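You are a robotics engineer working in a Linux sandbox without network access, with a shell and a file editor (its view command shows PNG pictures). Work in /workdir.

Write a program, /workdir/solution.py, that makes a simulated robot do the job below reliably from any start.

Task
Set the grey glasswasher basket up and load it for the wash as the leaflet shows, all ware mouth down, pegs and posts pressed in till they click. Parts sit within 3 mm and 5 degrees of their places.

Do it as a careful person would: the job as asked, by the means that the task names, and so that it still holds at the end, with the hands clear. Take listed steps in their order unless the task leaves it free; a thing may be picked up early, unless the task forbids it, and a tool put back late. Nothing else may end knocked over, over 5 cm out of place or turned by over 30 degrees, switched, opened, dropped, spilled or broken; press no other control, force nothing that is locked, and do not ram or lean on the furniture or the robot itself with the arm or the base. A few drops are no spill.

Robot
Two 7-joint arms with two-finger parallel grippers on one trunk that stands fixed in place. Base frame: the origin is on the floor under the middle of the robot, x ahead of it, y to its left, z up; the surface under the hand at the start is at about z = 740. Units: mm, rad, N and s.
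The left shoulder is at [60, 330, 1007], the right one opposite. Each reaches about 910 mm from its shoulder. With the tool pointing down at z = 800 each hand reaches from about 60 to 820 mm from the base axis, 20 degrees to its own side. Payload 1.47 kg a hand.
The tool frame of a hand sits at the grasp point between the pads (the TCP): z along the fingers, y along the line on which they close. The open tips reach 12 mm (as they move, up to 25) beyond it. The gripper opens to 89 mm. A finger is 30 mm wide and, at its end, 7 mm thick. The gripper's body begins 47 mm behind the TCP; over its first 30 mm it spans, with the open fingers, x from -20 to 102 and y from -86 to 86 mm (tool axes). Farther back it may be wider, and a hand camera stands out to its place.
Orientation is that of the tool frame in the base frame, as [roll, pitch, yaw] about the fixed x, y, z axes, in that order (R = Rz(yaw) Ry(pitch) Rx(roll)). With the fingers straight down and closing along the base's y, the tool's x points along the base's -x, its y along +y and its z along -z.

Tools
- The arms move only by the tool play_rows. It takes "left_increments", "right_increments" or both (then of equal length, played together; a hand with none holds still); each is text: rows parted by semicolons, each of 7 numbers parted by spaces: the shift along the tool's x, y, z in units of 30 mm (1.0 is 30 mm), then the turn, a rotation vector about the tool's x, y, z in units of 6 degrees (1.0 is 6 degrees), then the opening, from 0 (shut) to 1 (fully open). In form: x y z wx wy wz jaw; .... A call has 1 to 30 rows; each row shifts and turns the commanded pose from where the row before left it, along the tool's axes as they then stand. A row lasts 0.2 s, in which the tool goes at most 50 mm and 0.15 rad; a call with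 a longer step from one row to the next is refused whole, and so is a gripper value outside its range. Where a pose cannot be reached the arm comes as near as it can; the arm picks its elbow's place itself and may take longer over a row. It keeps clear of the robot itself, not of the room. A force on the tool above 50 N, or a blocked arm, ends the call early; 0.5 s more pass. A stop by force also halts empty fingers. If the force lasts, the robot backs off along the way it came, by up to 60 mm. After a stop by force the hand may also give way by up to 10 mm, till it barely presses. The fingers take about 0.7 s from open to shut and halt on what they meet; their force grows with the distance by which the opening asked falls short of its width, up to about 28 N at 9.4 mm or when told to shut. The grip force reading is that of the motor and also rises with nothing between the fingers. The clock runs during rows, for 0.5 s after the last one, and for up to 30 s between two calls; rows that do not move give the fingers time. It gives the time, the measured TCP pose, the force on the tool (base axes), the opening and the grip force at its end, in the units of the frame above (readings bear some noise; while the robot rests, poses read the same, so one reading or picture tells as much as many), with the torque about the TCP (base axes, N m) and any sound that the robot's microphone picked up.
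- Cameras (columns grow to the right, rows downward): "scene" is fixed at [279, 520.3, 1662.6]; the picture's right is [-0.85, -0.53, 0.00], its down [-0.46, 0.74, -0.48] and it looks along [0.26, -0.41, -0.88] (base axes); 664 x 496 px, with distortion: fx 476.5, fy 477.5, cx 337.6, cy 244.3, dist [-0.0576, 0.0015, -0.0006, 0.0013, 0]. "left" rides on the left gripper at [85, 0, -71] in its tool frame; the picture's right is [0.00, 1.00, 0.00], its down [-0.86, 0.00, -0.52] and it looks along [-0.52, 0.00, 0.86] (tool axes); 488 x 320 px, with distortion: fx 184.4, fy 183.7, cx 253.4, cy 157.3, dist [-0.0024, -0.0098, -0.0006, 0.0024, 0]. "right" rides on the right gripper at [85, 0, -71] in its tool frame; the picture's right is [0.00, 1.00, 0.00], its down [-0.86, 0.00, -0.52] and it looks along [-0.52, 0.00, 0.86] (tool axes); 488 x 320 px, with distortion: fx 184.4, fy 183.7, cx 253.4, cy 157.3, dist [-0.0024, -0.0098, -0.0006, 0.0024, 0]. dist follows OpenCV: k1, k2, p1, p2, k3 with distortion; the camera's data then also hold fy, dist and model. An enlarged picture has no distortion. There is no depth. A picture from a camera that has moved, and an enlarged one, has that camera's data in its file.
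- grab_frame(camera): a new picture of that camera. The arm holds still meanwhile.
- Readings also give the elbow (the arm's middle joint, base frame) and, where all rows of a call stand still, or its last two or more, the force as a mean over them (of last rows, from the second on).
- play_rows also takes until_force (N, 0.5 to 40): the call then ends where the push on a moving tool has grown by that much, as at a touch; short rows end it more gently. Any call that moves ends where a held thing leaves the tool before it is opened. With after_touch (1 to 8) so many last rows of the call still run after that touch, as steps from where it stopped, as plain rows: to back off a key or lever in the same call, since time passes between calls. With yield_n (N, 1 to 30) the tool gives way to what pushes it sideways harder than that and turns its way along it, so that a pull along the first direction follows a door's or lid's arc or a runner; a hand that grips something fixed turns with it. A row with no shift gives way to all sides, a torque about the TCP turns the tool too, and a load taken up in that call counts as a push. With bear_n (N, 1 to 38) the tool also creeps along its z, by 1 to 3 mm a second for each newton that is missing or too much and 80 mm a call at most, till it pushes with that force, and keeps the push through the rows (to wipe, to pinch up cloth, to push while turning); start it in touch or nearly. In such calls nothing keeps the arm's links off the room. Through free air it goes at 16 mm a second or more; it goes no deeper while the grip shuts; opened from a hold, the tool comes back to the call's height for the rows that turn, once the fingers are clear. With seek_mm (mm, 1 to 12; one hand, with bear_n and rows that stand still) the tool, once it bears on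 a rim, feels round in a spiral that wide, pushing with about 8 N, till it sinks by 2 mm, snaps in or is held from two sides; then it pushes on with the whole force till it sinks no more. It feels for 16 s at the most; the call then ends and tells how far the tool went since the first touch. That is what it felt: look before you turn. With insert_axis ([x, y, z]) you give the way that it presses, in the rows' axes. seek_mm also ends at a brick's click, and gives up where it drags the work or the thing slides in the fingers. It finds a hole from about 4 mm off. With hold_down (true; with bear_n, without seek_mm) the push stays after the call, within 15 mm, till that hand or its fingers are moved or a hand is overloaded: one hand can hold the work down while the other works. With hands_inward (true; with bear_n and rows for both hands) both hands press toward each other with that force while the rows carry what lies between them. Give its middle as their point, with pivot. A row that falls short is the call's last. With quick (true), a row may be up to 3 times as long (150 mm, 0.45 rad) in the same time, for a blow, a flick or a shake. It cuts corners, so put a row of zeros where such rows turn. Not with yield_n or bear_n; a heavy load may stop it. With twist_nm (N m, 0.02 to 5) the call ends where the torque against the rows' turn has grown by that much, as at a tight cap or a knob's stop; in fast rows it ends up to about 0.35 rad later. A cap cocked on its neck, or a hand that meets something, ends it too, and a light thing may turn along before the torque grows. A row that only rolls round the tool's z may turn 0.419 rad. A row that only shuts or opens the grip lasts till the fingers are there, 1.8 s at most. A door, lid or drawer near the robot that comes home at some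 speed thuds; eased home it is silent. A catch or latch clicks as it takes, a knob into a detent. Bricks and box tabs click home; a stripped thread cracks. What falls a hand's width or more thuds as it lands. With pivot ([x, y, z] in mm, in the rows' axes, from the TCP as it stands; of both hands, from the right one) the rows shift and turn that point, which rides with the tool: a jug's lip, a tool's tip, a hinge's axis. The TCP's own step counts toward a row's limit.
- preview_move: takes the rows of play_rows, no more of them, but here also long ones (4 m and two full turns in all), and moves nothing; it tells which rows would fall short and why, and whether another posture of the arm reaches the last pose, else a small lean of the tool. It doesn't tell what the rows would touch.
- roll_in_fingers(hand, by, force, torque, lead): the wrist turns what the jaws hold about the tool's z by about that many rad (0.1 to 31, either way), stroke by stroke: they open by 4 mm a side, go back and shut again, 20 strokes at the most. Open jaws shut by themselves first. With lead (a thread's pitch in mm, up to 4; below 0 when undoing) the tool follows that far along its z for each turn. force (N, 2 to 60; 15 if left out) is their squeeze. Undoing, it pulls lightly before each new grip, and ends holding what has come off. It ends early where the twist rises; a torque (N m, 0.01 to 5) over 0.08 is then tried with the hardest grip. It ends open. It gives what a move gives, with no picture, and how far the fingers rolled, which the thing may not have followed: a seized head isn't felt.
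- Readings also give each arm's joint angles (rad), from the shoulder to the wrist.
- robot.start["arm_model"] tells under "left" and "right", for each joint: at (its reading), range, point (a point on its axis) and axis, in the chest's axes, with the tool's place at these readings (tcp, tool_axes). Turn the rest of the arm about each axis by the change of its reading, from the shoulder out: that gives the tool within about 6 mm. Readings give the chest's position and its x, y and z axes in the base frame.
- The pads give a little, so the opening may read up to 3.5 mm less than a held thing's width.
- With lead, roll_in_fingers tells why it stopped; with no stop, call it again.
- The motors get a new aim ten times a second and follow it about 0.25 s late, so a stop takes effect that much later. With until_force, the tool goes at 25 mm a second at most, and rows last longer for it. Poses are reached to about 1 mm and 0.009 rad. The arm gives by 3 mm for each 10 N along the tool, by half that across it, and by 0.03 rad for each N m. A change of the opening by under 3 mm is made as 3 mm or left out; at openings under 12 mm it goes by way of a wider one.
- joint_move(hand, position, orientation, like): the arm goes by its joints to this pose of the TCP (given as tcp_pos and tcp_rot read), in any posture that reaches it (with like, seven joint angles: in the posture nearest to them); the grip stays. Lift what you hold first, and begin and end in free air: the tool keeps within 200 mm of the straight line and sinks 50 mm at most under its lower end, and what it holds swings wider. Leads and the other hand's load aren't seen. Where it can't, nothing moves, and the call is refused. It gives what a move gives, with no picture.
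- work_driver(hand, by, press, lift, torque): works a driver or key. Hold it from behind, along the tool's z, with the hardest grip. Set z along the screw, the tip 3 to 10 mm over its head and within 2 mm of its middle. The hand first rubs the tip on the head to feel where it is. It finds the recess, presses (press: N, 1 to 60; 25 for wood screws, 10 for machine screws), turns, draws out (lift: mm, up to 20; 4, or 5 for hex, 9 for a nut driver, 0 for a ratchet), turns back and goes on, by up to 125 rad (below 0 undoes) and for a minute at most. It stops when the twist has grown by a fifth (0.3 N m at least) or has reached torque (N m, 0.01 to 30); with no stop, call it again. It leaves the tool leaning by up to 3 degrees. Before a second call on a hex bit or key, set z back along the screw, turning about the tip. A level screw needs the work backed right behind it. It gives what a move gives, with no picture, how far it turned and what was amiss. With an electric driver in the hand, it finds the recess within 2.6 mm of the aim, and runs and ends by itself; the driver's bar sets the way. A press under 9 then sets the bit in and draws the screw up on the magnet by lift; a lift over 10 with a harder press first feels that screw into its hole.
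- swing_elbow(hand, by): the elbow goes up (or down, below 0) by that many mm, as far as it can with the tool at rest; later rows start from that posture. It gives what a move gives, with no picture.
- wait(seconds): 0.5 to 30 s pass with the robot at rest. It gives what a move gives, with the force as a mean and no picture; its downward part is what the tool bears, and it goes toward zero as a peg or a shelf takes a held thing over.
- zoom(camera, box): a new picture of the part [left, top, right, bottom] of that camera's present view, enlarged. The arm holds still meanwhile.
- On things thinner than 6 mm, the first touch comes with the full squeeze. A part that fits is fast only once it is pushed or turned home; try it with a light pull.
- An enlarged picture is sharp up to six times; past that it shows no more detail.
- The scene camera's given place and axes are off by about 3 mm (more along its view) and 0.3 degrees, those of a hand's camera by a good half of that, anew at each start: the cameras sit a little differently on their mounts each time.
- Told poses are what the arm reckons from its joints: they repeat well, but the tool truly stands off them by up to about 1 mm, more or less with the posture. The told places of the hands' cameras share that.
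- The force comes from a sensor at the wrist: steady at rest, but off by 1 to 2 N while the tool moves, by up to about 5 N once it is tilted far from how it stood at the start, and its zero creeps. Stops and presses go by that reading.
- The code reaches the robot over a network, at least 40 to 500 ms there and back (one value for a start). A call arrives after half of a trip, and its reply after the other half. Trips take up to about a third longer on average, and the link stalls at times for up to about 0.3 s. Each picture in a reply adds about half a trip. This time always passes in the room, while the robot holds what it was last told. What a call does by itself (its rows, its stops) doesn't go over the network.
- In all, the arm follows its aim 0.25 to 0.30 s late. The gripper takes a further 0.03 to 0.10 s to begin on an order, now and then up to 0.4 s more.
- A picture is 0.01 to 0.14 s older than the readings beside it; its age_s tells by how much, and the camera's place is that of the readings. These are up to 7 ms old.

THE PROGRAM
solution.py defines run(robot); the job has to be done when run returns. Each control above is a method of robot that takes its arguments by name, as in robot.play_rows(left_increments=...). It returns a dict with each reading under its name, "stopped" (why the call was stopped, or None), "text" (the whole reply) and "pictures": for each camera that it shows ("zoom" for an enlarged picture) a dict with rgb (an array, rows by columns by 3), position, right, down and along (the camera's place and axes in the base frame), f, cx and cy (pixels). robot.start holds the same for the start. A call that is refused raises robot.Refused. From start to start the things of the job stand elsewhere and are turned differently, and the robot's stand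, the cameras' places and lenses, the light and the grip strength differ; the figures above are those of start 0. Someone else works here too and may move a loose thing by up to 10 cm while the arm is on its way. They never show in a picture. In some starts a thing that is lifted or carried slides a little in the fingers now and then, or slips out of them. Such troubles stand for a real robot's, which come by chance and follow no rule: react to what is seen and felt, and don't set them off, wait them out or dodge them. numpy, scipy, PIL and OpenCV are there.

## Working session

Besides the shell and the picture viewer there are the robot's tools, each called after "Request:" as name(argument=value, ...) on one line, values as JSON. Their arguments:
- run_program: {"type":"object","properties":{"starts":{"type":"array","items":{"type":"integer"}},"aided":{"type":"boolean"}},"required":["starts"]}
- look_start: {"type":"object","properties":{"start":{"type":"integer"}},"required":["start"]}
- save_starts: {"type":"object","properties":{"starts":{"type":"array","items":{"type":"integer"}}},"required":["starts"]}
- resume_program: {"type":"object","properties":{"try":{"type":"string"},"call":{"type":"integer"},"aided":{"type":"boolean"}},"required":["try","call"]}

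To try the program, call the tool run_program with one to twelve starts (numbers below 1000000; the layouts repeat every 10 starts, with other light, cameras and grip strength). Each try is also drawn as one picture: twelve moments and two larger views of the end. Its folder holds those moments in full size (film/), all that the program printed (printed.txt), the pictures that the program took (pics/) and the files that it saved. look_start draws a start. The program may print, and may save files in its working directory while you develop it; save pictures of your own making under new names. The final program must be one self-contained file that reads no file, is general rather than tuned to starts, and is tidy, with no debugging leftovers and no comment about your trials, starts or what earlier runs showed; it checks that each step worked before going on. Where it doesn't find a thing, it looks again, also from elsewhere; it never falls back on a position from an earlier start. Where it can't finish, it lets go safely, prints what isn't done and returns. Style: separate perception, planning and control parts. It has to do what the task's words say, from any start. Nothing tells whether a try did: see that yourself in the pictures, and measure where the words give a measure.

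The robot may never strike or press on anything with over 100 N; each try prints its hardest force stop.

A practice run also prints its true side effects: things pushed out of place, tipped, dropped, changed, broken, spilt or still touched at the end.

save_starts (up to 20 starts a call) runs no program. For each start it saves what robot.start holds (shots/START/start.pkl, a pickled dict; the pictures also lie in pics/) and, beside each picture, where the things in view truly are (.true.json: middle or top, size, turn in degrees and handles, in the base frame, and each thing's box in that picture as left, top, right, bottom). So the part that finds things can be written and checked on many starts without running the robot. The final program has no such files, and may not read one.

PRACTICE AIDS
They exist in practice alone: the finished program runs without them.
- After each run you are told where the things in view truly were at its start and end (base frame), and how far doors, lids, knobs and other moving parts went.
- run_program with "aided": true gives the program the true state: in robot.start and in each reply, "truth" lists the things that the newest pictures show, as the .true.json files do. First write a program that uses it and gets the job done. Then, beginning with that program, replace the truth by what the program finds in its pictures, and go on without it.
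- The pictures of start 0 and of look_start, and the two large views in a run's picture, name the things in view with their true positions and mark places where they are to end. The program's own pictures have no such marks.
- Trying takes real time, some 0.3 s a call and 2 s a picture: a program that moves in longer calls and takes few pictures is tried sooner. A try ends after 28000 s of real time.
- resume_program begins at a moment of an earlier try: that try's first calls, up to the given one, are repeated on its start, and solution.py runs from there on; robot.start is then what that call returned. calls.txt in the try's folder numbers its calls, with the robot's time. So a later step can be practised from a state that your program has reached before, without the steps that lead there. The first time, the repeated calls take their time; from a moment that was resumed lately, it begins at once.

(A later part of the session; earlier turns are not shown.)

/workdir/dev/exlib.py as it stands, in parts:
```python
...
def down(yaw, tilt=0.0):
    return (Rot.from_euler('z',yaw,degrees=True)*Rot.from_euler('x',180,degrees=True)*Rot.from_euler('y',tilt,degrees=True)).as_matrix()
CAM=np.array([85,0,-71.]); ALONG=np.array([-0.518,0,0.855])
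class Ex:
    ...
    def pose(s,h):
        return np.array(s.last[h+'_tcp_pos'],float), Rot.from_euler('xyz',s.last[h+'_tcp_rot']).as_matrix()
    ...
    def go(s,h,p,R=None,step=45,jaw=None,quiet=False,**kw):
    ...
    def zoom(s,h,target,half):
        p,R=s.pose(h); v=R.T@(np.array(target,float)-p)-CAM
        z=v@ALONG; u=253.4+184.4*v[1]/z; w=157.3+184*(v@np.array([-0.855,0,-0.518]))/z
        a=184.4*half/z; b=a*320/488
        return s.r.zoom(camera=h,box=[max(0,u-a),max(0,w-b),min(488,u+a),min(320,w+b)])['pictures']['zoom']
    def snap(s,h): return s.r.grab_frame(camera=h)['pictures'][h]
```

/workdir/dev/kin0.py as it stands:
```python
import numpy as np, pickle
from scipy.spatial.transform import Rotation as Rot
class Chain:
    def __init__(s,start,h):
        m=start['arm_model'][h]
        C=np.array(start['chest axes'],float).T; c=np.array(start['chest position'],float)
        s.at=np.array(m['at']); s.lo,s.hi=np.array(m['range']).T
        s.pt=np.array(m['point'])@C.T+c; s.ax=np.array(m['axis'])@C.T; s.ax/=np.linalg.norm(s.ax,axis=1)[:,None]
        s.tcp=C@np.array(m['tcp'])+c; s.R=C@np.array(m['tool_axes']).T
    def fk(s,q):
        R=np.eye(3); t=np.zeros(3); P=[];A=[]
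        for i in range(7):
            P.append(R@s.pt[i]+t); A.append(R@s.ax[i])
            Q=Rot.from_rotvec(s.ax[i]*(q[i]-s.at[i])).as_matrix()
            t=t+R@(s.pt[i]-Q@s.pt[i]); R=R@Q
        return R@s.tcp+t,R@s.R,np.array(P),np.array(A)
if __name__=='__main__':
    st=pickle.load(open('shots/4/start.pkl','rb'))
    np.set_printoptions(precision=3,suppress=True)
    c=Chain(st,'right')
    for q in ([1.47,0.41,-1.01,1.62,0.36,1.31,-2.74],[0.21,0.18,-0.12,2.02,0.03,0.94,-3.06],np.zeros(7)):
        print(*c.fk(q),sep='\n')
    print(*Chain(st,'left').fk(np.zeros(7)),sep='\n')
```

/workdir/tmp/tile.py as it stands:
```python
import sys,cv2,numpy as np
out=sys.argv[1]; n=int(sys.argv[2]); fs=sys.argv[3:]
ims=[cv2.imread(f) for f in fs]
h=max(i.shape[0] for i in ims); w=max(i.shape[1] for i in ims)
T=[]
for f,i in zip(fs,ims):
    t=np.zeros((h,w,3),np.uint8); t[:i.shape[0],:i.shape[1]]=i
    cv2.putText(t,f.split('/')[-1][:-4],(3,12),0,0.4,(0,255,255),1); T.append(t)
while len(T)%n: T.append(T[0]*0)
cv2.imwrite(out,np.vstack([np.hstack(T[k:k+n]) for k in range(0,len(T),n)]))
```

View /workdir/tmp/a.png

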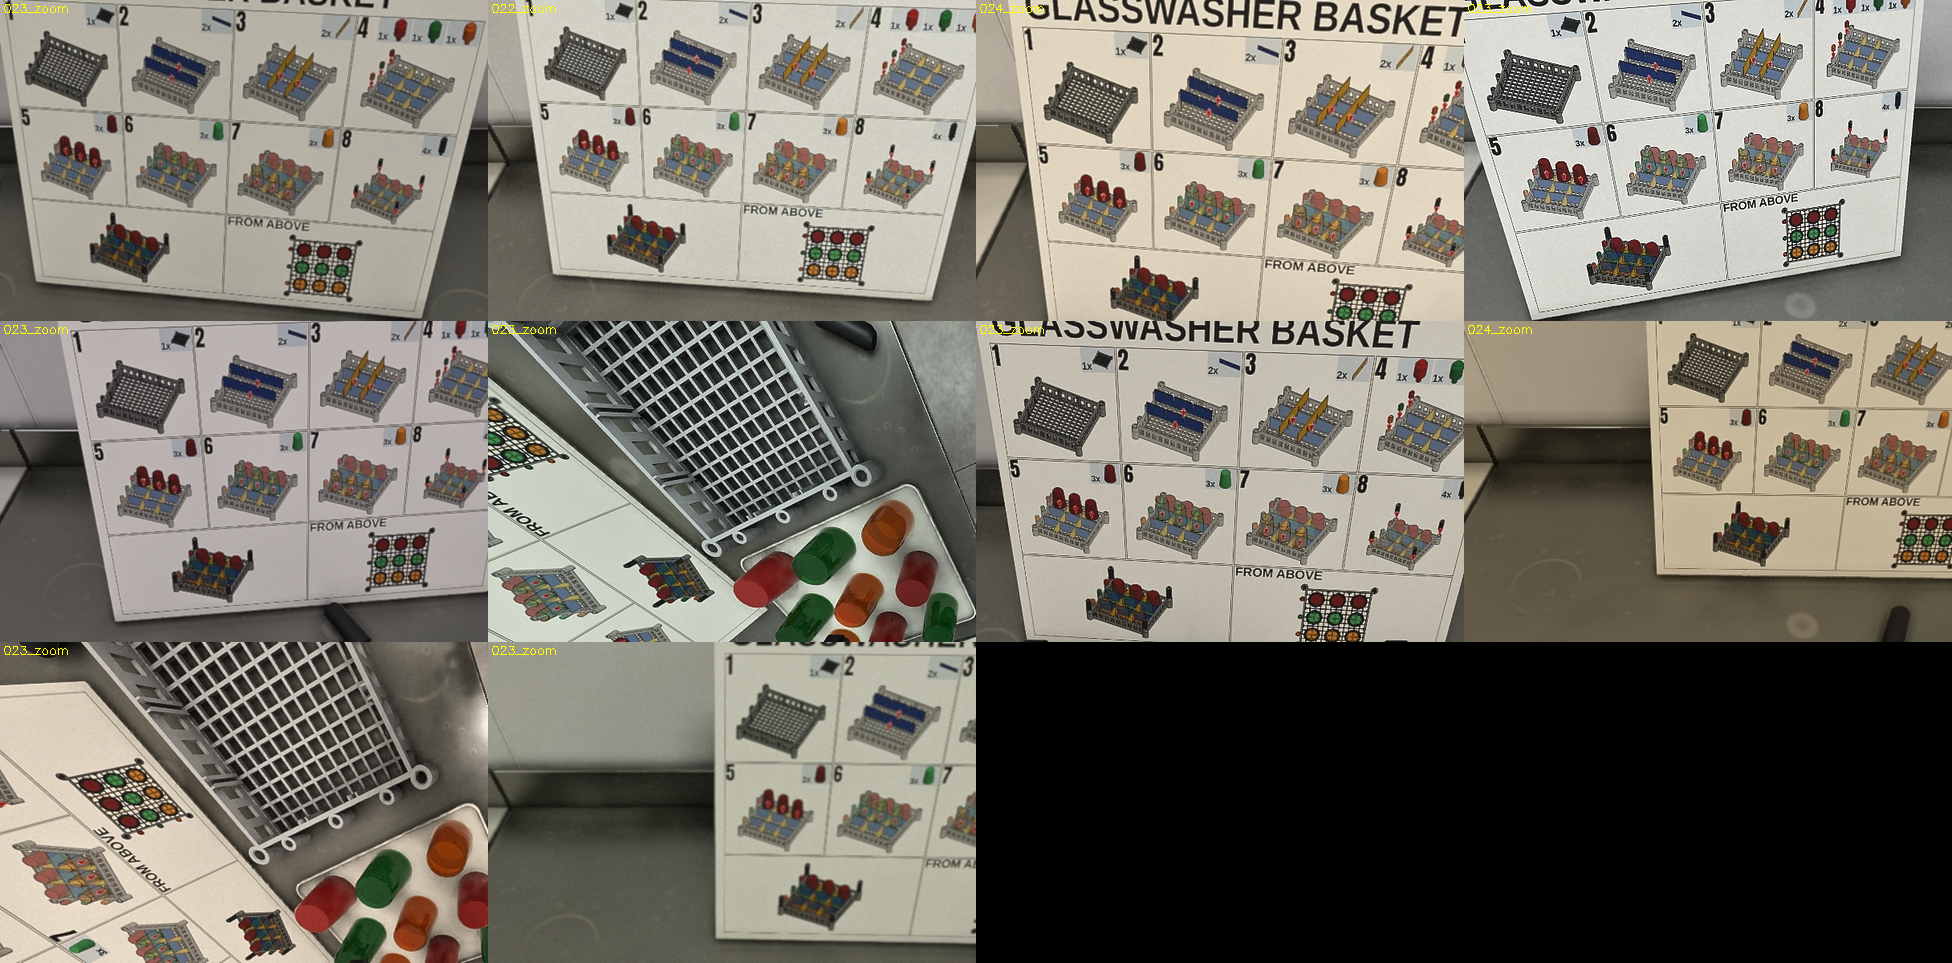

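View /workdir/tmp/b.png

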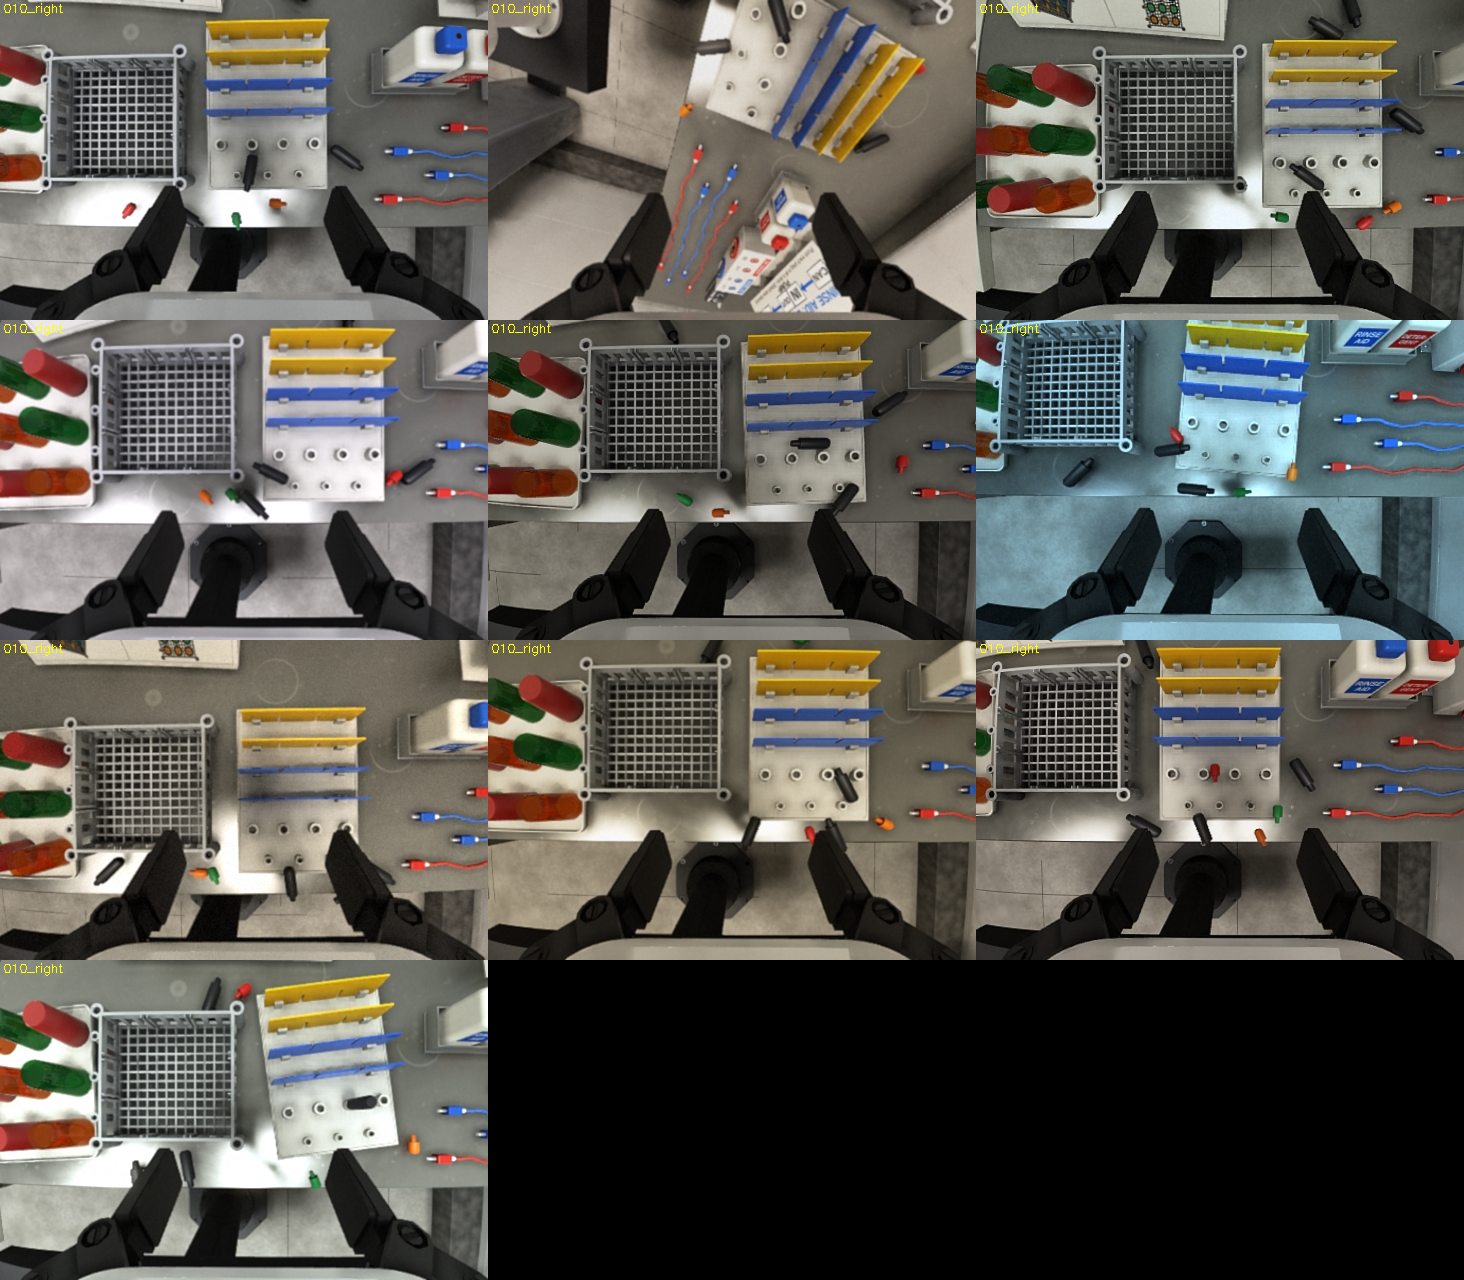

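```bash
cd /workdir; cat dev/kin0.py | sed '/^if __name__/,$d' > dev/kinlib.py; cat >> dev/kinlib.py <<'E'
    def ik(s,p,R,q0,pref=None,n=100):
        q=np.array(q0,float)
        for it in range(n):
            t,Q,P,A=s.fk(q)
            e=np.r_[(p-t)/300,Rot.from_matrix(R@Q.T).as_rotvec()]
            J=np.vstack([np.cross(A,t-P).T/300,A.T])
            Ji=J.T@np.linalg.inv(J@J.T+1e-4*np.eye(6))
            dq=Ji@e
            if pref is not None and it<n-15: dq+=(np.eye(7)-Ji@J)@(pref-q)*np.array([0,0,0.3,0,0,0,0])
            m=np.abs(dq).max()
            q=np.clip(q+dq*min(1,0.3/max(m,1e-9)),s.lo+0.05,s.hi-0.05)
        return q,np.linalg.norm(e)
def jm(e,h,p,R,q0=None):
    c=Chain(e.r.start,h)
    q,err=c.ik(np.array(p,float),R,[0,0,0,1.7,0,1.5,0] if q0 is None else q0,np.zeros(7))
    t0=e.last['time']
    e.last=e.r.joint_move(hand=h,position=[float(v) for v in p],orientation=[float(v) for v in Rot.from_matrix(R).as_euler('xyz')],like=[float(v) for v in q])
    P,Q=e.pose(h)
    print('jm',h,q.round(2),round(err,4),'->',np.round(e.last[h+'_joint angles'],2),(P-p).round(1),np.degrees(Rot.from_matrix(Q@R.T).as_rotvec()).round(2),'dt',e.last['time']-t0)
def frame(z,x):
    z=np.array(z,float); z/=np.linalg.norm(z); x=np.array(x,float); x-=z*(x@z); x/=np.linalg.norm(x)
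    return np.column_stack([x,np.cross(z,x),z])
E
cat > dev/e3.py <<'E'
def run(robot):
    e=Ex(robot)
    jm(e,'right',[450,-300,1050],down(0))
    print(e.last['text'])
    jm(e,'left',[450,300,1050],down(0))
    for k in range(6):
        e.last=robot.play_rows(right_increments='0.0167 0 0 0 0 0 1'); print(e.last['right_tcp_pos'],e.last['time'])
    for k in range(3):
        e.last=robot.play_rows(right_increments='0 0 0 0 0 0 1'); print(e.last['right_tcp_pos'],e.last['time'])
    for k in range(6):
        e.last=robot.play_rows(right_increments='-0.0167 0 0 0 0 0 1'); print(e.last['right_tcp_pos'],e.last['time'])
    for k in range(6):
        e.last=robot.play_rows(right_increments='0 %f 0 0 0 0 1'%(1.5*(-1)**k)); print(e.last['right_tcp_pos'],e.last['time'],e.last['right_joint angles'])
    r=robot.preview_move(right_increments='5 0 0 0 0 0 1;10 0 0 0 0 0 1'); print(r)
    r=robot.preview_move(right_increments='0 0 0 0 0 20 1;0 0 0 0 0 20 1'); print(r)
    r=robot.preview_move(right_increments='0 0 1 0 0 0 1'); print(r)
    # gripper pictures
    T=np.array([520,-60,1020.])
    e.go('right',T,down(0))
    Rl=frame([0,-0.855,0.518],[0,0.518,0.855])
    Rl=frame([0,-1,0],[0,0,1])@Rot.from_euler('y',31.2,degrees=True).as_matrix()
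    e.go('left',[520,250,1000],down(-90,45))
    e.go('left',[520,200,1000],down(-90,90))
    for yaw in (0,90):
        e.go('right',T,down(yaw))
        for j in (1,0.35,0.0):
            e.go('right',T,down(yaw),jaw=j); e.last=robot.wait(seconds=1); print(e.last['right_gripper_width'],e.last['right_tcp_pos'])
            e.zoom('left',T+[0,0,50],150)
            e.zoom('left',T+[0,0,0],50)
    e.snap('left')
    robot.grab_frame(camera='scene')
    # closeness
    s=np.sqrt(.5)
    H=np.array([520,-40,950.])
    e.go('left',[520,200,1050],down(-90,45))
    a=np.array([0,-s,-s])
    Rr=frame([0,s,-s],a); Rl=frame(a,[1,0,0])
    e.go('right',T,down(0),jaw=0.2)
    e.go('right',H,frame([0,s,-s],[1,0,0]))
    e.go('right',H,Rr)
    e.go('left',H-a*120,Rl,jaw=0.4)
    for d in (80,60,50,45):
        e.go('left',H-a*d,Rl); print(e.last['text'][:200])
    e.snap('left'); e.snap('right'); robot.grab_frame(camera='scene')
E
cat dev/exlib.py dev/kinlib.py dev/e3.py > solution.py
```

```text
(no output)
```

Request:
run_program(starts=[8])

```text
start 8: the program ran to its end; ended at 73 s after 69 calls; force stops 0; side effects: none; picture: runs/007_start8/film.png
truly, at the start (base frame, mm): 
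truly, at the end (base frame, mm): 
0.15  0.21  0.44  1.65 -0.1   1.31 -0.97]
88.8 [520.2, -59.9, 1020.7]
right go [ 520.  -60. 1020.] err [ 0.2  0.4 -0.3] [ 0.17  0.26 -0.1 ] F [-0.1, 0.3, -0.2] w 30.7 None [ 0.14  0.21  0.44  1.65 -0.09  1.3  -0.98]
30.7 [520.2, -59.6, 1019.7]
right go [ 520.  -60. 1020.] err [-0.8 -0.2 -0.5] [-0.   -0.38 -0.1 ] F [0.1, 0.2, -0.2] w 0.0 None [ 0.14  0.2   0.44  1.67 -0.09  1.29 -0.98]
0.0 [519.2, -60.2, 1019.6]
left go [ 520.  200. 1050.] err [ 0.  -0.7  0.1] [-0.09 -0.02  0.41] F [1.0, -0.2, -0.1] w 88.8 None [ 0.27 -0.04 -0.33  2.    0.8   1.33 -1.89]
right go [ 520.  -60. 1020.] err [ 0.5  0.  -0.5] [-0.09  0.11  0.29] F [0.1, 0.4, -0.3] w 17.9 None [ 0.26  0.2   0.3   1.65 -0.06  1.3   0.57]
right go [520. -40. 950.] err [0.1 0.1 0.3] [ 0.41 -0.   -0.17] F [0.1, 0.4, -0.3] w 17.9 None [ 0.03  0.14  0.31  2.1   0.98  0.88 -0.31]
right go [520. -40. 950.] err [0.1 0.1 0.8] [-0.31 -0.02  0.25] F [0.0, 0.0, -0.4] w 17.9 None [0.1  0.14 0.24 2.09 0.97 0.89 1.27]
left go [ 520.    44.9 1034.9] err [-0.3 -0.9 -0.4] [ 0.39 -0.   -0.29] F [1.4, 0.0, -0.2] w 36.0 None [ 0.42  0.03 -0.12  1.99  0.89  1.05 -0.14]
left go [ 520.    16.6 1006.6] err [-0.2  0.5  0. ] [-0.13 -0.17  0.06] F [1.4, -0.1, -0.3] w 36.0 None [ 0.45  0.08 -0.09  2.01  0.95  0.96 -0.18]
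time: 70.0
left_tcp_pos: [519.8, 17.1, 1006.6]
left_tcp_rot: [2.354, -0.003, 0.001]
left_force: [1.4, -0.1, -0.3]
left_torque: [0.0, 0.15, -0.11]
left_gripper_width: 36.0
left_gripper_force: 0.2
left_
left go [520.    2.4 992.4] err [ 0.  -0.4 -0.5] [-0.01 -0.    0.11] F [1.5, -0.6, 0.2] w 36.0 None [ 0.47  0.12 -0.07  2.01  0.97  0.92 -0.18]
time: 70.9
left_tcp_pos: [520.0, 2.0, 991.9]
left_tcp_rot: [2.356, 0.0, 0.002]
left_force: [1.5, -0.6, 0.2]
left_torque: [0.1, 0.17, -0.13]
left_gripper_width: 36.0
left_gripper_force: 0.2
left_joint 
left go [520.   -4.6 985.4] err [0.4 0.  0.2] [-0.01 -0.11 -0.  ] F [1.0, 0.1, 0.0] w 36.0 None [ 0.48  0.13 -0.06  2.01  0.98  0.9  -0.19]
time: 71.8
left_tcp_pos: [520.4, -4.6, 985.6]
left_tcp_rot: [2.356, -0.002, 0.0]
left_force: [1.0, 0.1, 0.0]
left_torque: [0.0, 0.13, -0.07]
left_gripper_width: 36.0
left_gripper_force: 0.1
left_joint
left go [520.   -8.2 981.8] err [0.3 0.3 0.8] [-0.01  0.    0.  ] F [1.2, -0.1, 0.0] w 36.0 None [ 0.48  0.14 -0.06  2.01  0.99  0.9  -0.19]
time: 72.6
left_tcp_pos: [520.3, -7.9, 982.6]
left_tcp_rot: [2.356, 0.0, 0.0]
left_force: [1.2, -0.1, 0.0]
left_torque: [0.03, 0.15, -0.08]
left_gripper_width: 36.0
left_gripper_force: 0.0
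left_joint
```

```bash
cd /workdir; head -c 5000 runs/007_start8/printed.txt; ls runs/007_start8/pics/*.png | tr '\n' ' '; python3 tmp/tile.py tmp/a.png 4 $(ls runs/007_start8/pics/*_zoom.png)
```

```text
jm right [ 0.03 -0.3   0.04  2.11  0.01  1.33  0.07] 0.0 -> [ 0.03 -0.3   0.04  2.11  0.02  1.33  0.07] [ 0.5 -0.2 -0.3] [ 0.32 -0.   -0.23] dt 3.8
time: 3.8
left_tcp_pos: [457.4, 378.2, 1041.8]
left_tcp_rot: [-3.14, 0.002, 3.141]
left_force: [0.1, -0.3, 0.1]
left_torque: [0.03, 0.02, 0.0]
left_gripper_width: 88.8
left_gripper_force: 0.0
left_joint angles: [-1.065, -0.405, 0.791, 2.093, 0.293, 1.351, 2.761]
left_elbow: [53.0, 240.2, 1291.0]
right_tcp_pos: [450.5, -300.2, 1049.7]
right_tcp_rot: [-3.136, 0.0, -0.004]
right_force: [-0.4, 0.3, -0.5]
right_torque: [-0.04, -0.07, -0.01]
right_gripper_width: 88.8
right_gripper_force: 0.0
right_joint angles: [0.028, -0.298, 0.038, 2.108, 0.016, 1.33, 0.066]
right_elbow: [23.9, -329.0, 1302.0]
chest position: [-0.1, -0.1, 1007.0]
chest axes: [[1.0, 0.0, 0.0], [0.0, 1.0, 0.0], [0.0, 0.0, 1.0]]
jm left [ 0.03 -0.3   0.04  2.11  0.01  1.33  0.07] 0.0 -> [ 0.02 -0.3   0.05  2.11  0.01  1.33  0.06] [-0.6  0.4 -0.1] [ 0.21 -0.11  0.  ] dt 3.9000000000000004
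[450.2, -299.9, 1050.1] 8.5
[450.7, -299.4, 1050.1] 9.4
[451.4, -300.5, 1049.9] 10.2
[451.4, -300.4, 1049.9] 11.1
[452.2, -299.5, 1050.0] 11.9
[452.1, -299.6, 1050.0] 12.8
[452.1, -299.6, 1050.0] 13.6
[452.1, -299.6, 1050.0] 14.5
[452.1, -299.6, 1050.0] 15.3
[452.1, -299.6, 1050.0] 16.2
[452.1, -299.6, 1050.0] 17.0
[451.2, -300.3, 1050.2] 17.9
[451.3, -300.2, 1050.1] 18.7
[450.0, -300.0, 1050.2] 19.6
[450.1, -300.0, 1050.1] 20.4
[449.6, -345.4, 1050.0] 21.3 [-0.009, -0.302, -0.028, 2.112, -0.005, 1.332, -0.037]
[450.1, -299.5, 1050.0] 22.1 [0.03, -0.298, 0.042, 2.108, 0.012, 1.332, 0.066]
[450.0, -345.6, 1050.1] 23.0 [-0.009, -0.302, -0.028, 2.11, -0.005, 1.332, -0.035]
[449.8, -299.3, 1049.9] 23.8 [0.03, -0.3, 0.042, 2.108, 0.012, 1.332, 0.066]
[449.6, -345.6, 1049.8] 24.7 [-0.01, -0.304, -0.028, 2.112, -0.005, 1.332, -0.037]
[449.8, -299.6, 1050.0] 25.5 [0.03, -0.3, 0.042, 2.11, 0.012, 1.332, 0.066]
{'stopped': None, 'text': 'right hand would fall short: row 2 (row 2: the arm is stretched; short by 183.0 mm and 0.0 rad; no clear posture reaches the last pose from here)', 'right hand would fall short': 'row 2 (row 2: the arm is stretched; short by 183.0 mm and 0.0 rad; no clear posture reaches the last pose from here)', 'pictures': {}}
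{'stopped': None, 'text': 'every row is in reach', 'every row is in reach': '', 'pictures': {}}
{'stopped': None, 'text': 'every row is in reach', 'every row is in reach': '', 'pictures': {}}
right go [ 520.  -60. 1020.] err [0.3 0.4 0.2] [-0.09  0.    0.  ] F [0.3, 0.5, 0.0] w 88.8 None [ 0.25  0.2   0.31  1.65 -0.06  1.3   0.57]
left go [ 520.  250. 1000.] err [0.6 0.6 0.6] [-0.21  0.15 -0.04] F [1.5, 0.2, 0.0] w 88.8 None [ 0.25  0.04 -0.44  2.04  0.81  1.35 -2.06]
left go [ 520.  200. 1000.] err [-0.8 -0.6  0. ] [0.   0.01 0.3 ] F [1.2, 0.0, 0.4] w 88.8 None [ 0.07  0.35 -0.38  2.09  1.43  1.86 -2.47]
right go [ 520.  -60. 1020.] err [ 0.  -0.4 -0.2] [0.09 0.   0.  ] F [-0.4, 0.3, -0.3] w 88.8 None [ 0.25  0.2   0.31  1.66 -0.06  1.3   0.57]
right go [ 520.  -60. 1020.] err [ 0.  -0.5 -0.1] [0.09 0.   0.  ] F [-0.2, 0.2, -0.3] w 88.8 None [ 0.25  0.2   0.31  1.66 -0.06  1.3   0.57]
88.8 [520.0, -60.4, 1019.8]
right go [ 520.  -60. 1020.] err [0.6 1.1 0.7] [0.09 0.   0.  ] F [-0.2, 0.2, -0.2] w 30.7 None [ 0.25  0.2   0.31  1.65 -0.06  1.3   0.57]
30.7 [520.6, -58.9, 1020.7]
right go [ 520.  -60. 1020.] err [-0.1 -0.6 -0.4] [0.09 0.   0.  ] F [0.1, 0.4, 0.1] w 0.0 None [ 0.25  0.2   0.31  1.66 -0.06  1.3   0.57]
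0.0 [519.9, -60.6, 1019.6]
right go [ 520.  -60. 1020.] err [-0.6 -0.3 -0.4] [-0.34 -0.09  0.01] F [0.1, 0.1, -0.3] w 0.0 None [ 0.14  0.21  0.44  1.66 -0.1   1.3  -0.97]
right go [ 520.  -60. 1020.] err [0.3 0.2 0.7] [-0.34 -0.03 -0.1 ] F [0.0, 0.3, 0.0] w 88.8 None [ 0.15  0.21  0.44  1.65 -0.1   1.31 -0.97]
88.8 [520.2, -59.9, 1020.7]
right go [ 520.  -60. 1020.] err [ 0.2  0.4 -0.3] [ 0.17  0.26 -0.1 ] F [-0.1, 0.3, -0.2] w 30.7 None [ 0.14  0.21  0.44  1.65 -0.09  1.3  -0.98]
30.7 [520.2, -59.6, 1019.7]
right go [ 520.  -60. 1020.] err [-0.8 -0.2 -0.5] [-0.   -0.38 -0.1 ] F [0.1, 0.2, -0.2] w 0.0 None [ 0.14  0.2   0.44  1.67 -0.09  1.29 -0.98]
0.0 [519.2, -60.2, 1019.6]
left go [ 520.  200. 1050.] err [ 0.  -0.7  0.1] [-0.09 -0.02  0.41] F [1.0, -0.2, -0.1] w 88.8 None [ 0.27 -0.04 -0.33  2.    0.8   1.33 -1.89]
right go [ 520.  -60. 1020.] err [ 0.5  0.  -0.5] [-0.09  0.11  0.29] F [0.1, 0.4, -0.3] w 17.9 None [ 0.26  0.2   0.3   1.65 -0.06  1.3   0.57]
right go [520. -40. 950.] err [0.1 0.1 0.3] [ 0.41 -0.   -0.17] F [0.1, 0.4, -0.3] w 17.9 None [ 0.03  0.14  0.31  2.1   0.98  0.88 -0.31]
right go [520. -40. 950.] err [0.1 0.1 0.8] [-0.31 -0.02  0.25] F [0.0, 0.0, -0.4] w 17.9 None [0.1  0.14 0.24 2.09 0.97 0.89 1.27]
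left go [ 520.    44.9 1034.9] err [-0.3 -0.9 -0.4] [ 0.39 -0.   -0.29] F [1.4, 0.0, -0.2] w 36.0 None [ 0.42  0.03 -0.12  1.99  0.89  1.05 -0.14]
left go [ 520.    16.6 1006.6] err [-0.2  0.5  0. ] [-0.13 -0.17  0.06] F [1.4, -0.1, -0.3] w 36.0 None [ 0runs/007_start8/pics/000_left.png runs/007_start8/pics/000_right.png runs/007_start8/pics/000_scene.png runs/007_start8/pics/039_zoom.png runs/007_start8/pics/040_zoom.png runs/007_start8/pics/043_zoom.png runs/007_start8/pics/044_zoom.png runs/007_start8/pics/048_zoom.png runs/007_start8/pics/049_zoom.png runs/007_start8/pics/054_zoom.png runs/007_start8/pics/055_zoom.png runs/007_start8/pics/058_zoom.png runs/007_start8/pics/059_zoom.png runs/007_start8/pics/063_zoom.png runs/007_start8/pics/064_zoom.png runs/007_start8/pics/065_left.png runs/007_start8/pics/066_scene.png runs/007_start8/pics/078_left.png runs/007_start8/pics/079_right.png runs/007_start8/pics/080_scene.png 
```

View /workdir/tmp/a.png

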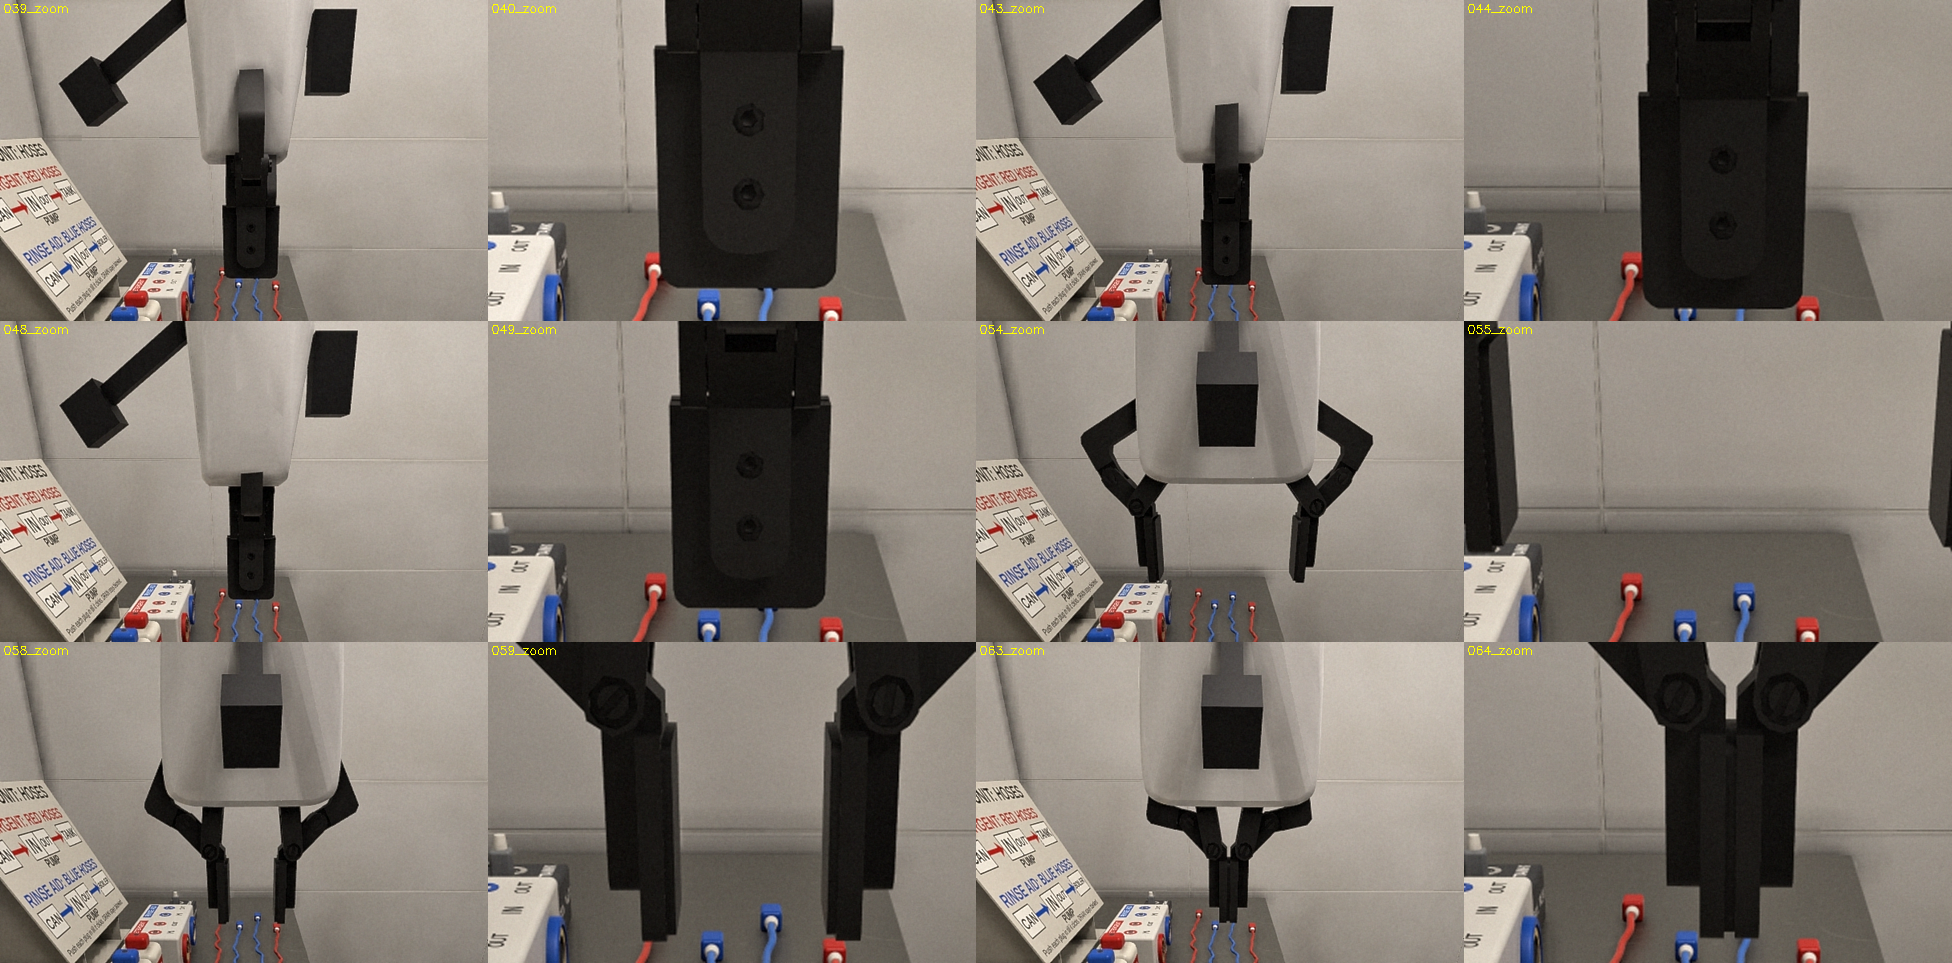

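```bash
cd /workdir; cat > dev/meas.py <<'E'
import numpy as np, cv2, json
def load(f):
    d=json.load(open(f[:-4]+'.json')); d={k:(np.array(v,float) if isinstance(v,list) else v) for k,v in d.items()}
    d['rgb']=cv2.imread(f)[:,:,::-1].copy(); return d
def proj(d,P):
    v=np.asarray(P,float)-d['position']; z=v@d['along']; x=v@d['right']/z; y=v@d['down']/z
    if 'dist' in d:
        k1,k2,p1,p2,k3=d['dist']; r=x*x+y*y; g=1+k1*r+k2*r*r+k3*r**3
        x,y=x*g+2*p1*x*y+p2*(r+2*x*x),y*g+p1*(r+2*y*y)+2*p2*x*y
    return np.stack([d['f']*x+d['cx'],d.get('fy',d['f'])*y+d['cy']],-1)
def ray(d,uv):
    x=(uv[0]-d['cx'])/d['f']; y=(uv[1]-d['cy'])/d.get('fy',d['f'])
    return d['along']+x*d['right']+y*d['down']
def ortho(d,o,U,V,ur,vr,s=5,grid=10,gamma=1.0):
    u=np.arange(ur[0],ur[1],1/s); v=np.arange(vr[0],vr[1],1/s)
    P=np.array(o,float)+u[None,:,None]*np.array(U,float)+v[:,None,None]*np.array(V,float)
    m=proj(d,P).astype(np.float32)
    im=cv2.remap(d['rgb'][:,:,::-1],m[...,0],m[...,1],cv2.INTER_CUBIC)
    im=(255*(im/255.)**gamma).astype(np.uint8)
    if grid:
        ov=im.copy()
        for a in range(int(np.ceil(ur[0]/grid))*grid,int(ur[1]),grid):
            x=int(round((a-ur[0])*s)); cv2.line(ov,(x,0),(x,im.shape[0]),(0,255,255),1); cv2.putText(im,str(a),(x+2,10),0,0.35,(0,0,255),1)
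        for a in range(int(np.ceil(vr[0]/grid))*grid,int(vr[1]),grid):
            y=int(round((a-vr[0])*s)); cv2.line(ov,(0,y),(im.shape[1],y),(0,255,255),1); cv2.putText(im,str(a),(0,y-2),0,0.35,(0,0,255),1)
        im=cv2.addWeighted(im,0.75,ov,0.25,0)
    return im
def stack(ims):
    h=max(i.shape[0] for i in ims)
    return np.hstack([np.pad(i,((0,h-i.shape[0]),(0,4),(0,0))) for i in ims])
E
cat > tmp/g.py <<'E'
import sys; sys.path.insert(0,'dev')
from meas import *
P='runs/007_start8/pics/%03d_zoom.png'
T=np.array([520,-60,1020.])
a=[ortho(load(P%48),T,[1,0,0],[0,0,-1],(-70,115),(-140,35),3.5,gamma=.6), ortho(load(P%54),T,[1,0,0],[0,0,-1],(-95,95),(-140,35),3.5,gamma=.6)]
b=[ortho(load(P%49),T+[0,5,0],[1,0,0],[0,0,-1],(-22,22),(-32,32),7,5,gamma=.6),ortho(load(P%59),T+[0,12,0],[1,0,0],[0,0,-1],(-48,48),(-36,32),7,5,gamma=.6),ortho(load(P%64),T+[0,12,0],[1,0,0],[0,0,-1],(-24,24),(-36,32),7,5,gamma=.6)]
a=stack(a);b=stack(b); w=max(a.shape[1],b.shape[1])
cv2.imwrite('tmp/a.png',np.vstack([np.pad(i,((0,0),(0,w-i.shape[1]),(0,0))) for i in (a,b)]))
E
python3 tmp/g.py; python3 tmp/tile.py tmp/b.png 3 runs/007_start8/pics/07[89]*.png runs/007_start8/pics/080*.png
```

```text
(no output)
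```

View /workdir/tmp/a.png

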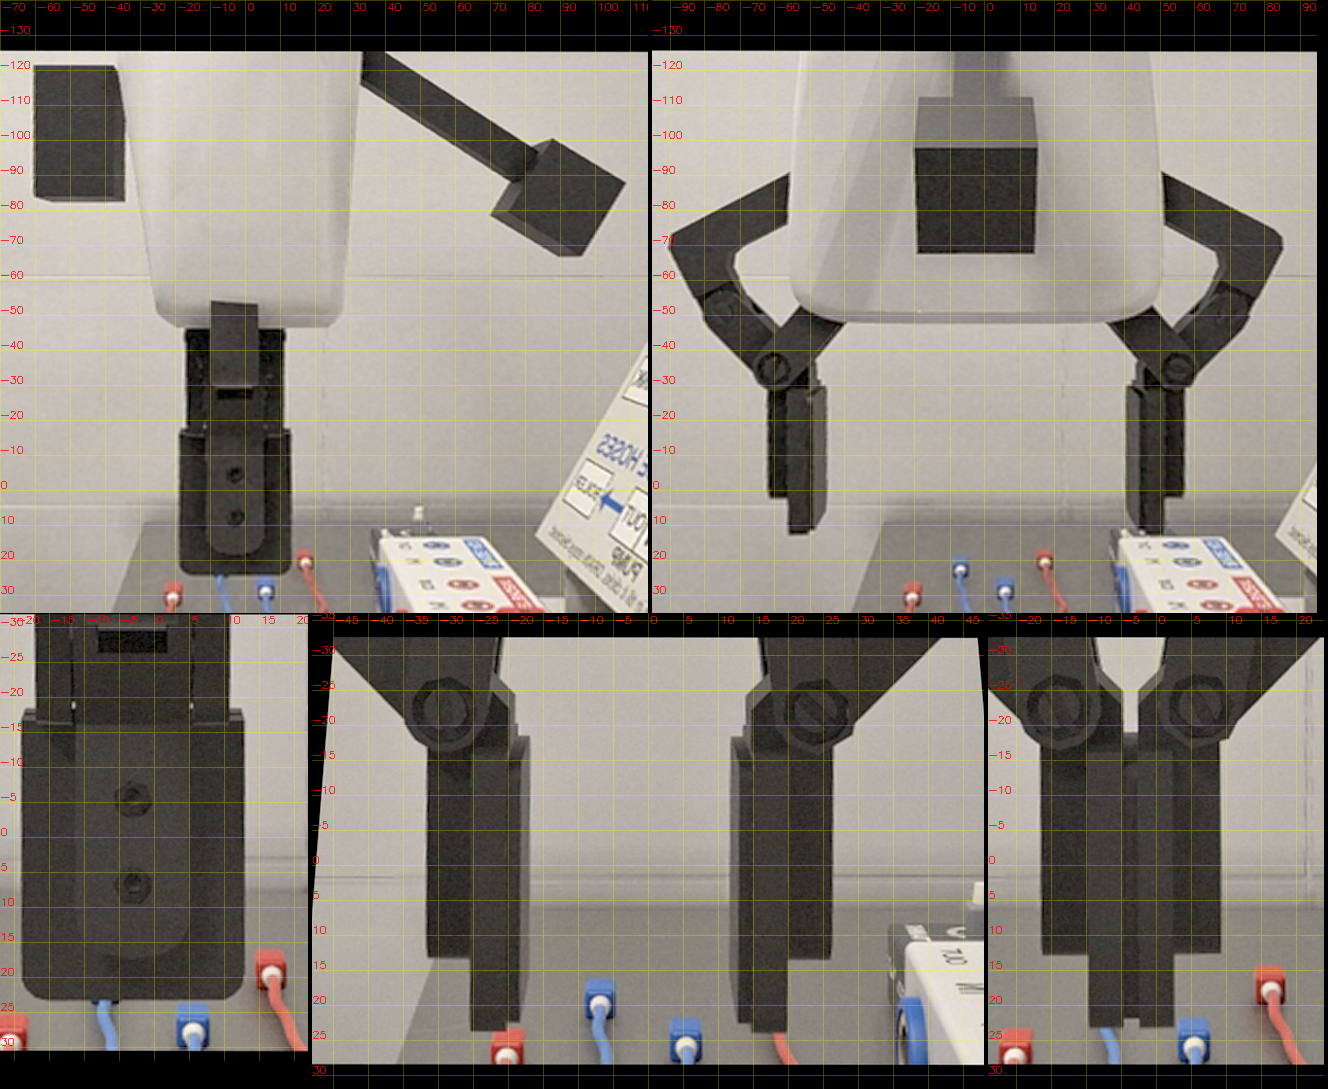

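View /workdir/tmp/b.png

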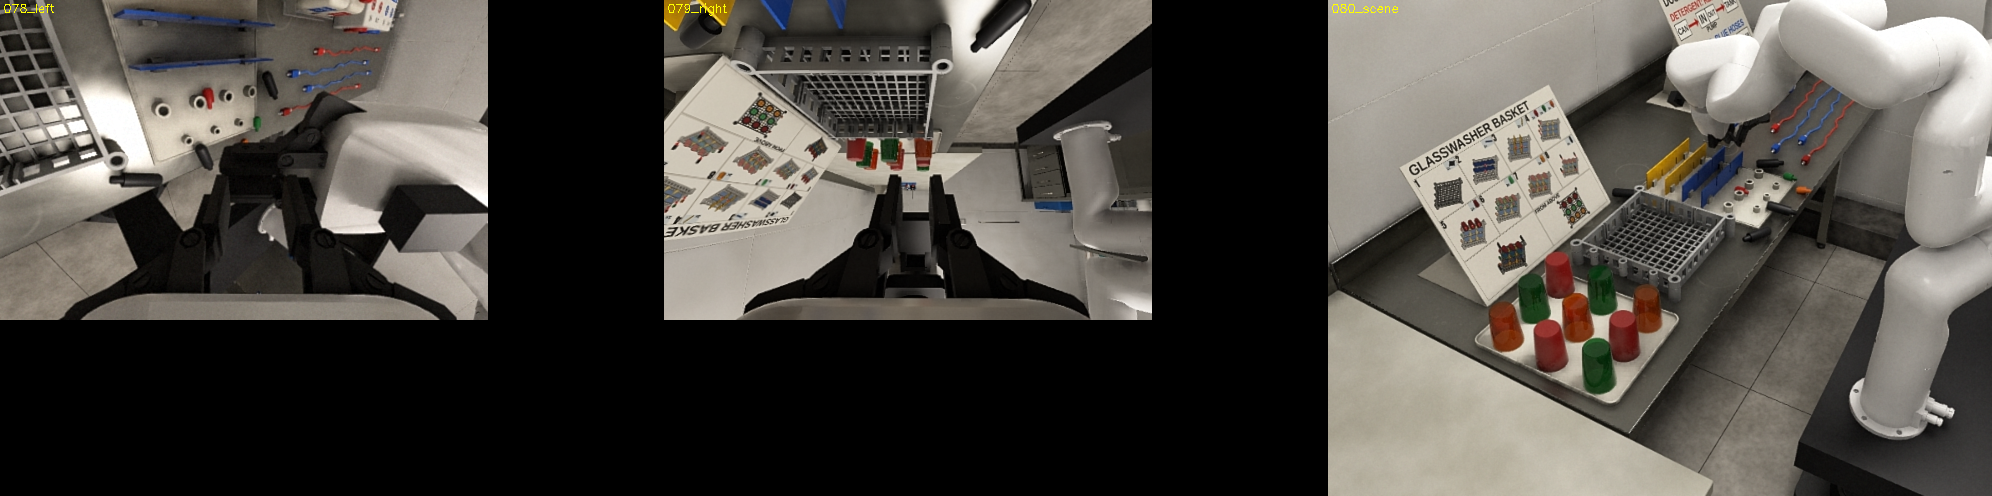

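```bash
cd /workdir; cat > dev/e4.py <<'E'
def run(robot):
    e=Ex(robot)
    jm(e,'right',[450,-300,1050],down(0))
    jm(e,'left',[400,400,1050],down(0))
    def shot(h,t,yaw,tilt,dist,half):
        R=down(yaw,tilt); t=np.array(t,float)
        p=t-R@(CAM+ALONG*dist)
        e.go(h,p,R,quiet=1); 
        print(h,t,yaw,tilt,np.round(e.pose(h)[0]-p,1),e.last['time'])
        e.zoom(h,t+R@np.array([-0.855,0,-0.518])*0,half)
    h='right'
    e.go(h,[560,-280,950],down(0,0),quiet=1)
    robot.zoom(camera=h,box=[120,165,220,231]);robot.zoom(camera=h,box=[287,165,387,231]);robot.zoom(camera=h,box=[150,130,356,265])
    B=np.array([575,3,790.])
    for yaw in (0,60,120):
        shot(h,B,yaw,31,300,230)
    for dx,dy in ((-110,-110),(-110,110),(110,110),(110,-110),(0,110),(0,-110),(110,0),(-110,0)):
        shot(h,B+[dx,dy,0],0,31,190,70)
    shot(h,B+[0,110,-20],90,65,260,150)
    shot(h,B+[0,110,-20],90,65,260,60)
    shot(h,B+[110,0,-20],0,65,260,150)
    shot(h,B+[110,0,-20],0,65,260,60)
    shot(h,B+[-110,-110,-20],0,75,200,60)
    # parts
    for t in ([455,-35,748],[420,-105,748],[549,-279,759],[443,-342,759]):
        shot(h,t,0,31,190,55); shot(h,t,-60,10,170,55)
    shot(h,[590,-272,770],0,31,380,300)
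    shot(h,[590,-272,770],-50,31,380,300)
    shot(h,[590,-272,770],0,70,260,150)
    shot(h,[590,-310,770],0,70,260,55)
    shot(h,[590,-370,770],0,70,260,55)
    shot(h,[680,-272,770],0,50,260,150)
    shot(h,[480,-272,755],0,70,220,150)
    shot(h,[740,-560,800],0,31,380,300)
    shot(h,[740,-560,800],-30,65,380,200)
    e.go(h,[450,-300,1050],down(0),quiet=1)
    h='left'
    shot(h,[579,277,790],0,31,350,250)
    shot(h,[579,277,790],0,70,350,200)
    for t in ([476,202,780],[481,282,780],[486,362,780]):
        shot(h,t,0,80,200,85)
    shot(h,[850,30,850],0,60,450,330)
    shot(h,[850,30,850],-30,60,450,330)
E
cat dev/exlib.py dev/kinlib.py dev/e4.py > solution.py
```

```text
(no output)
```

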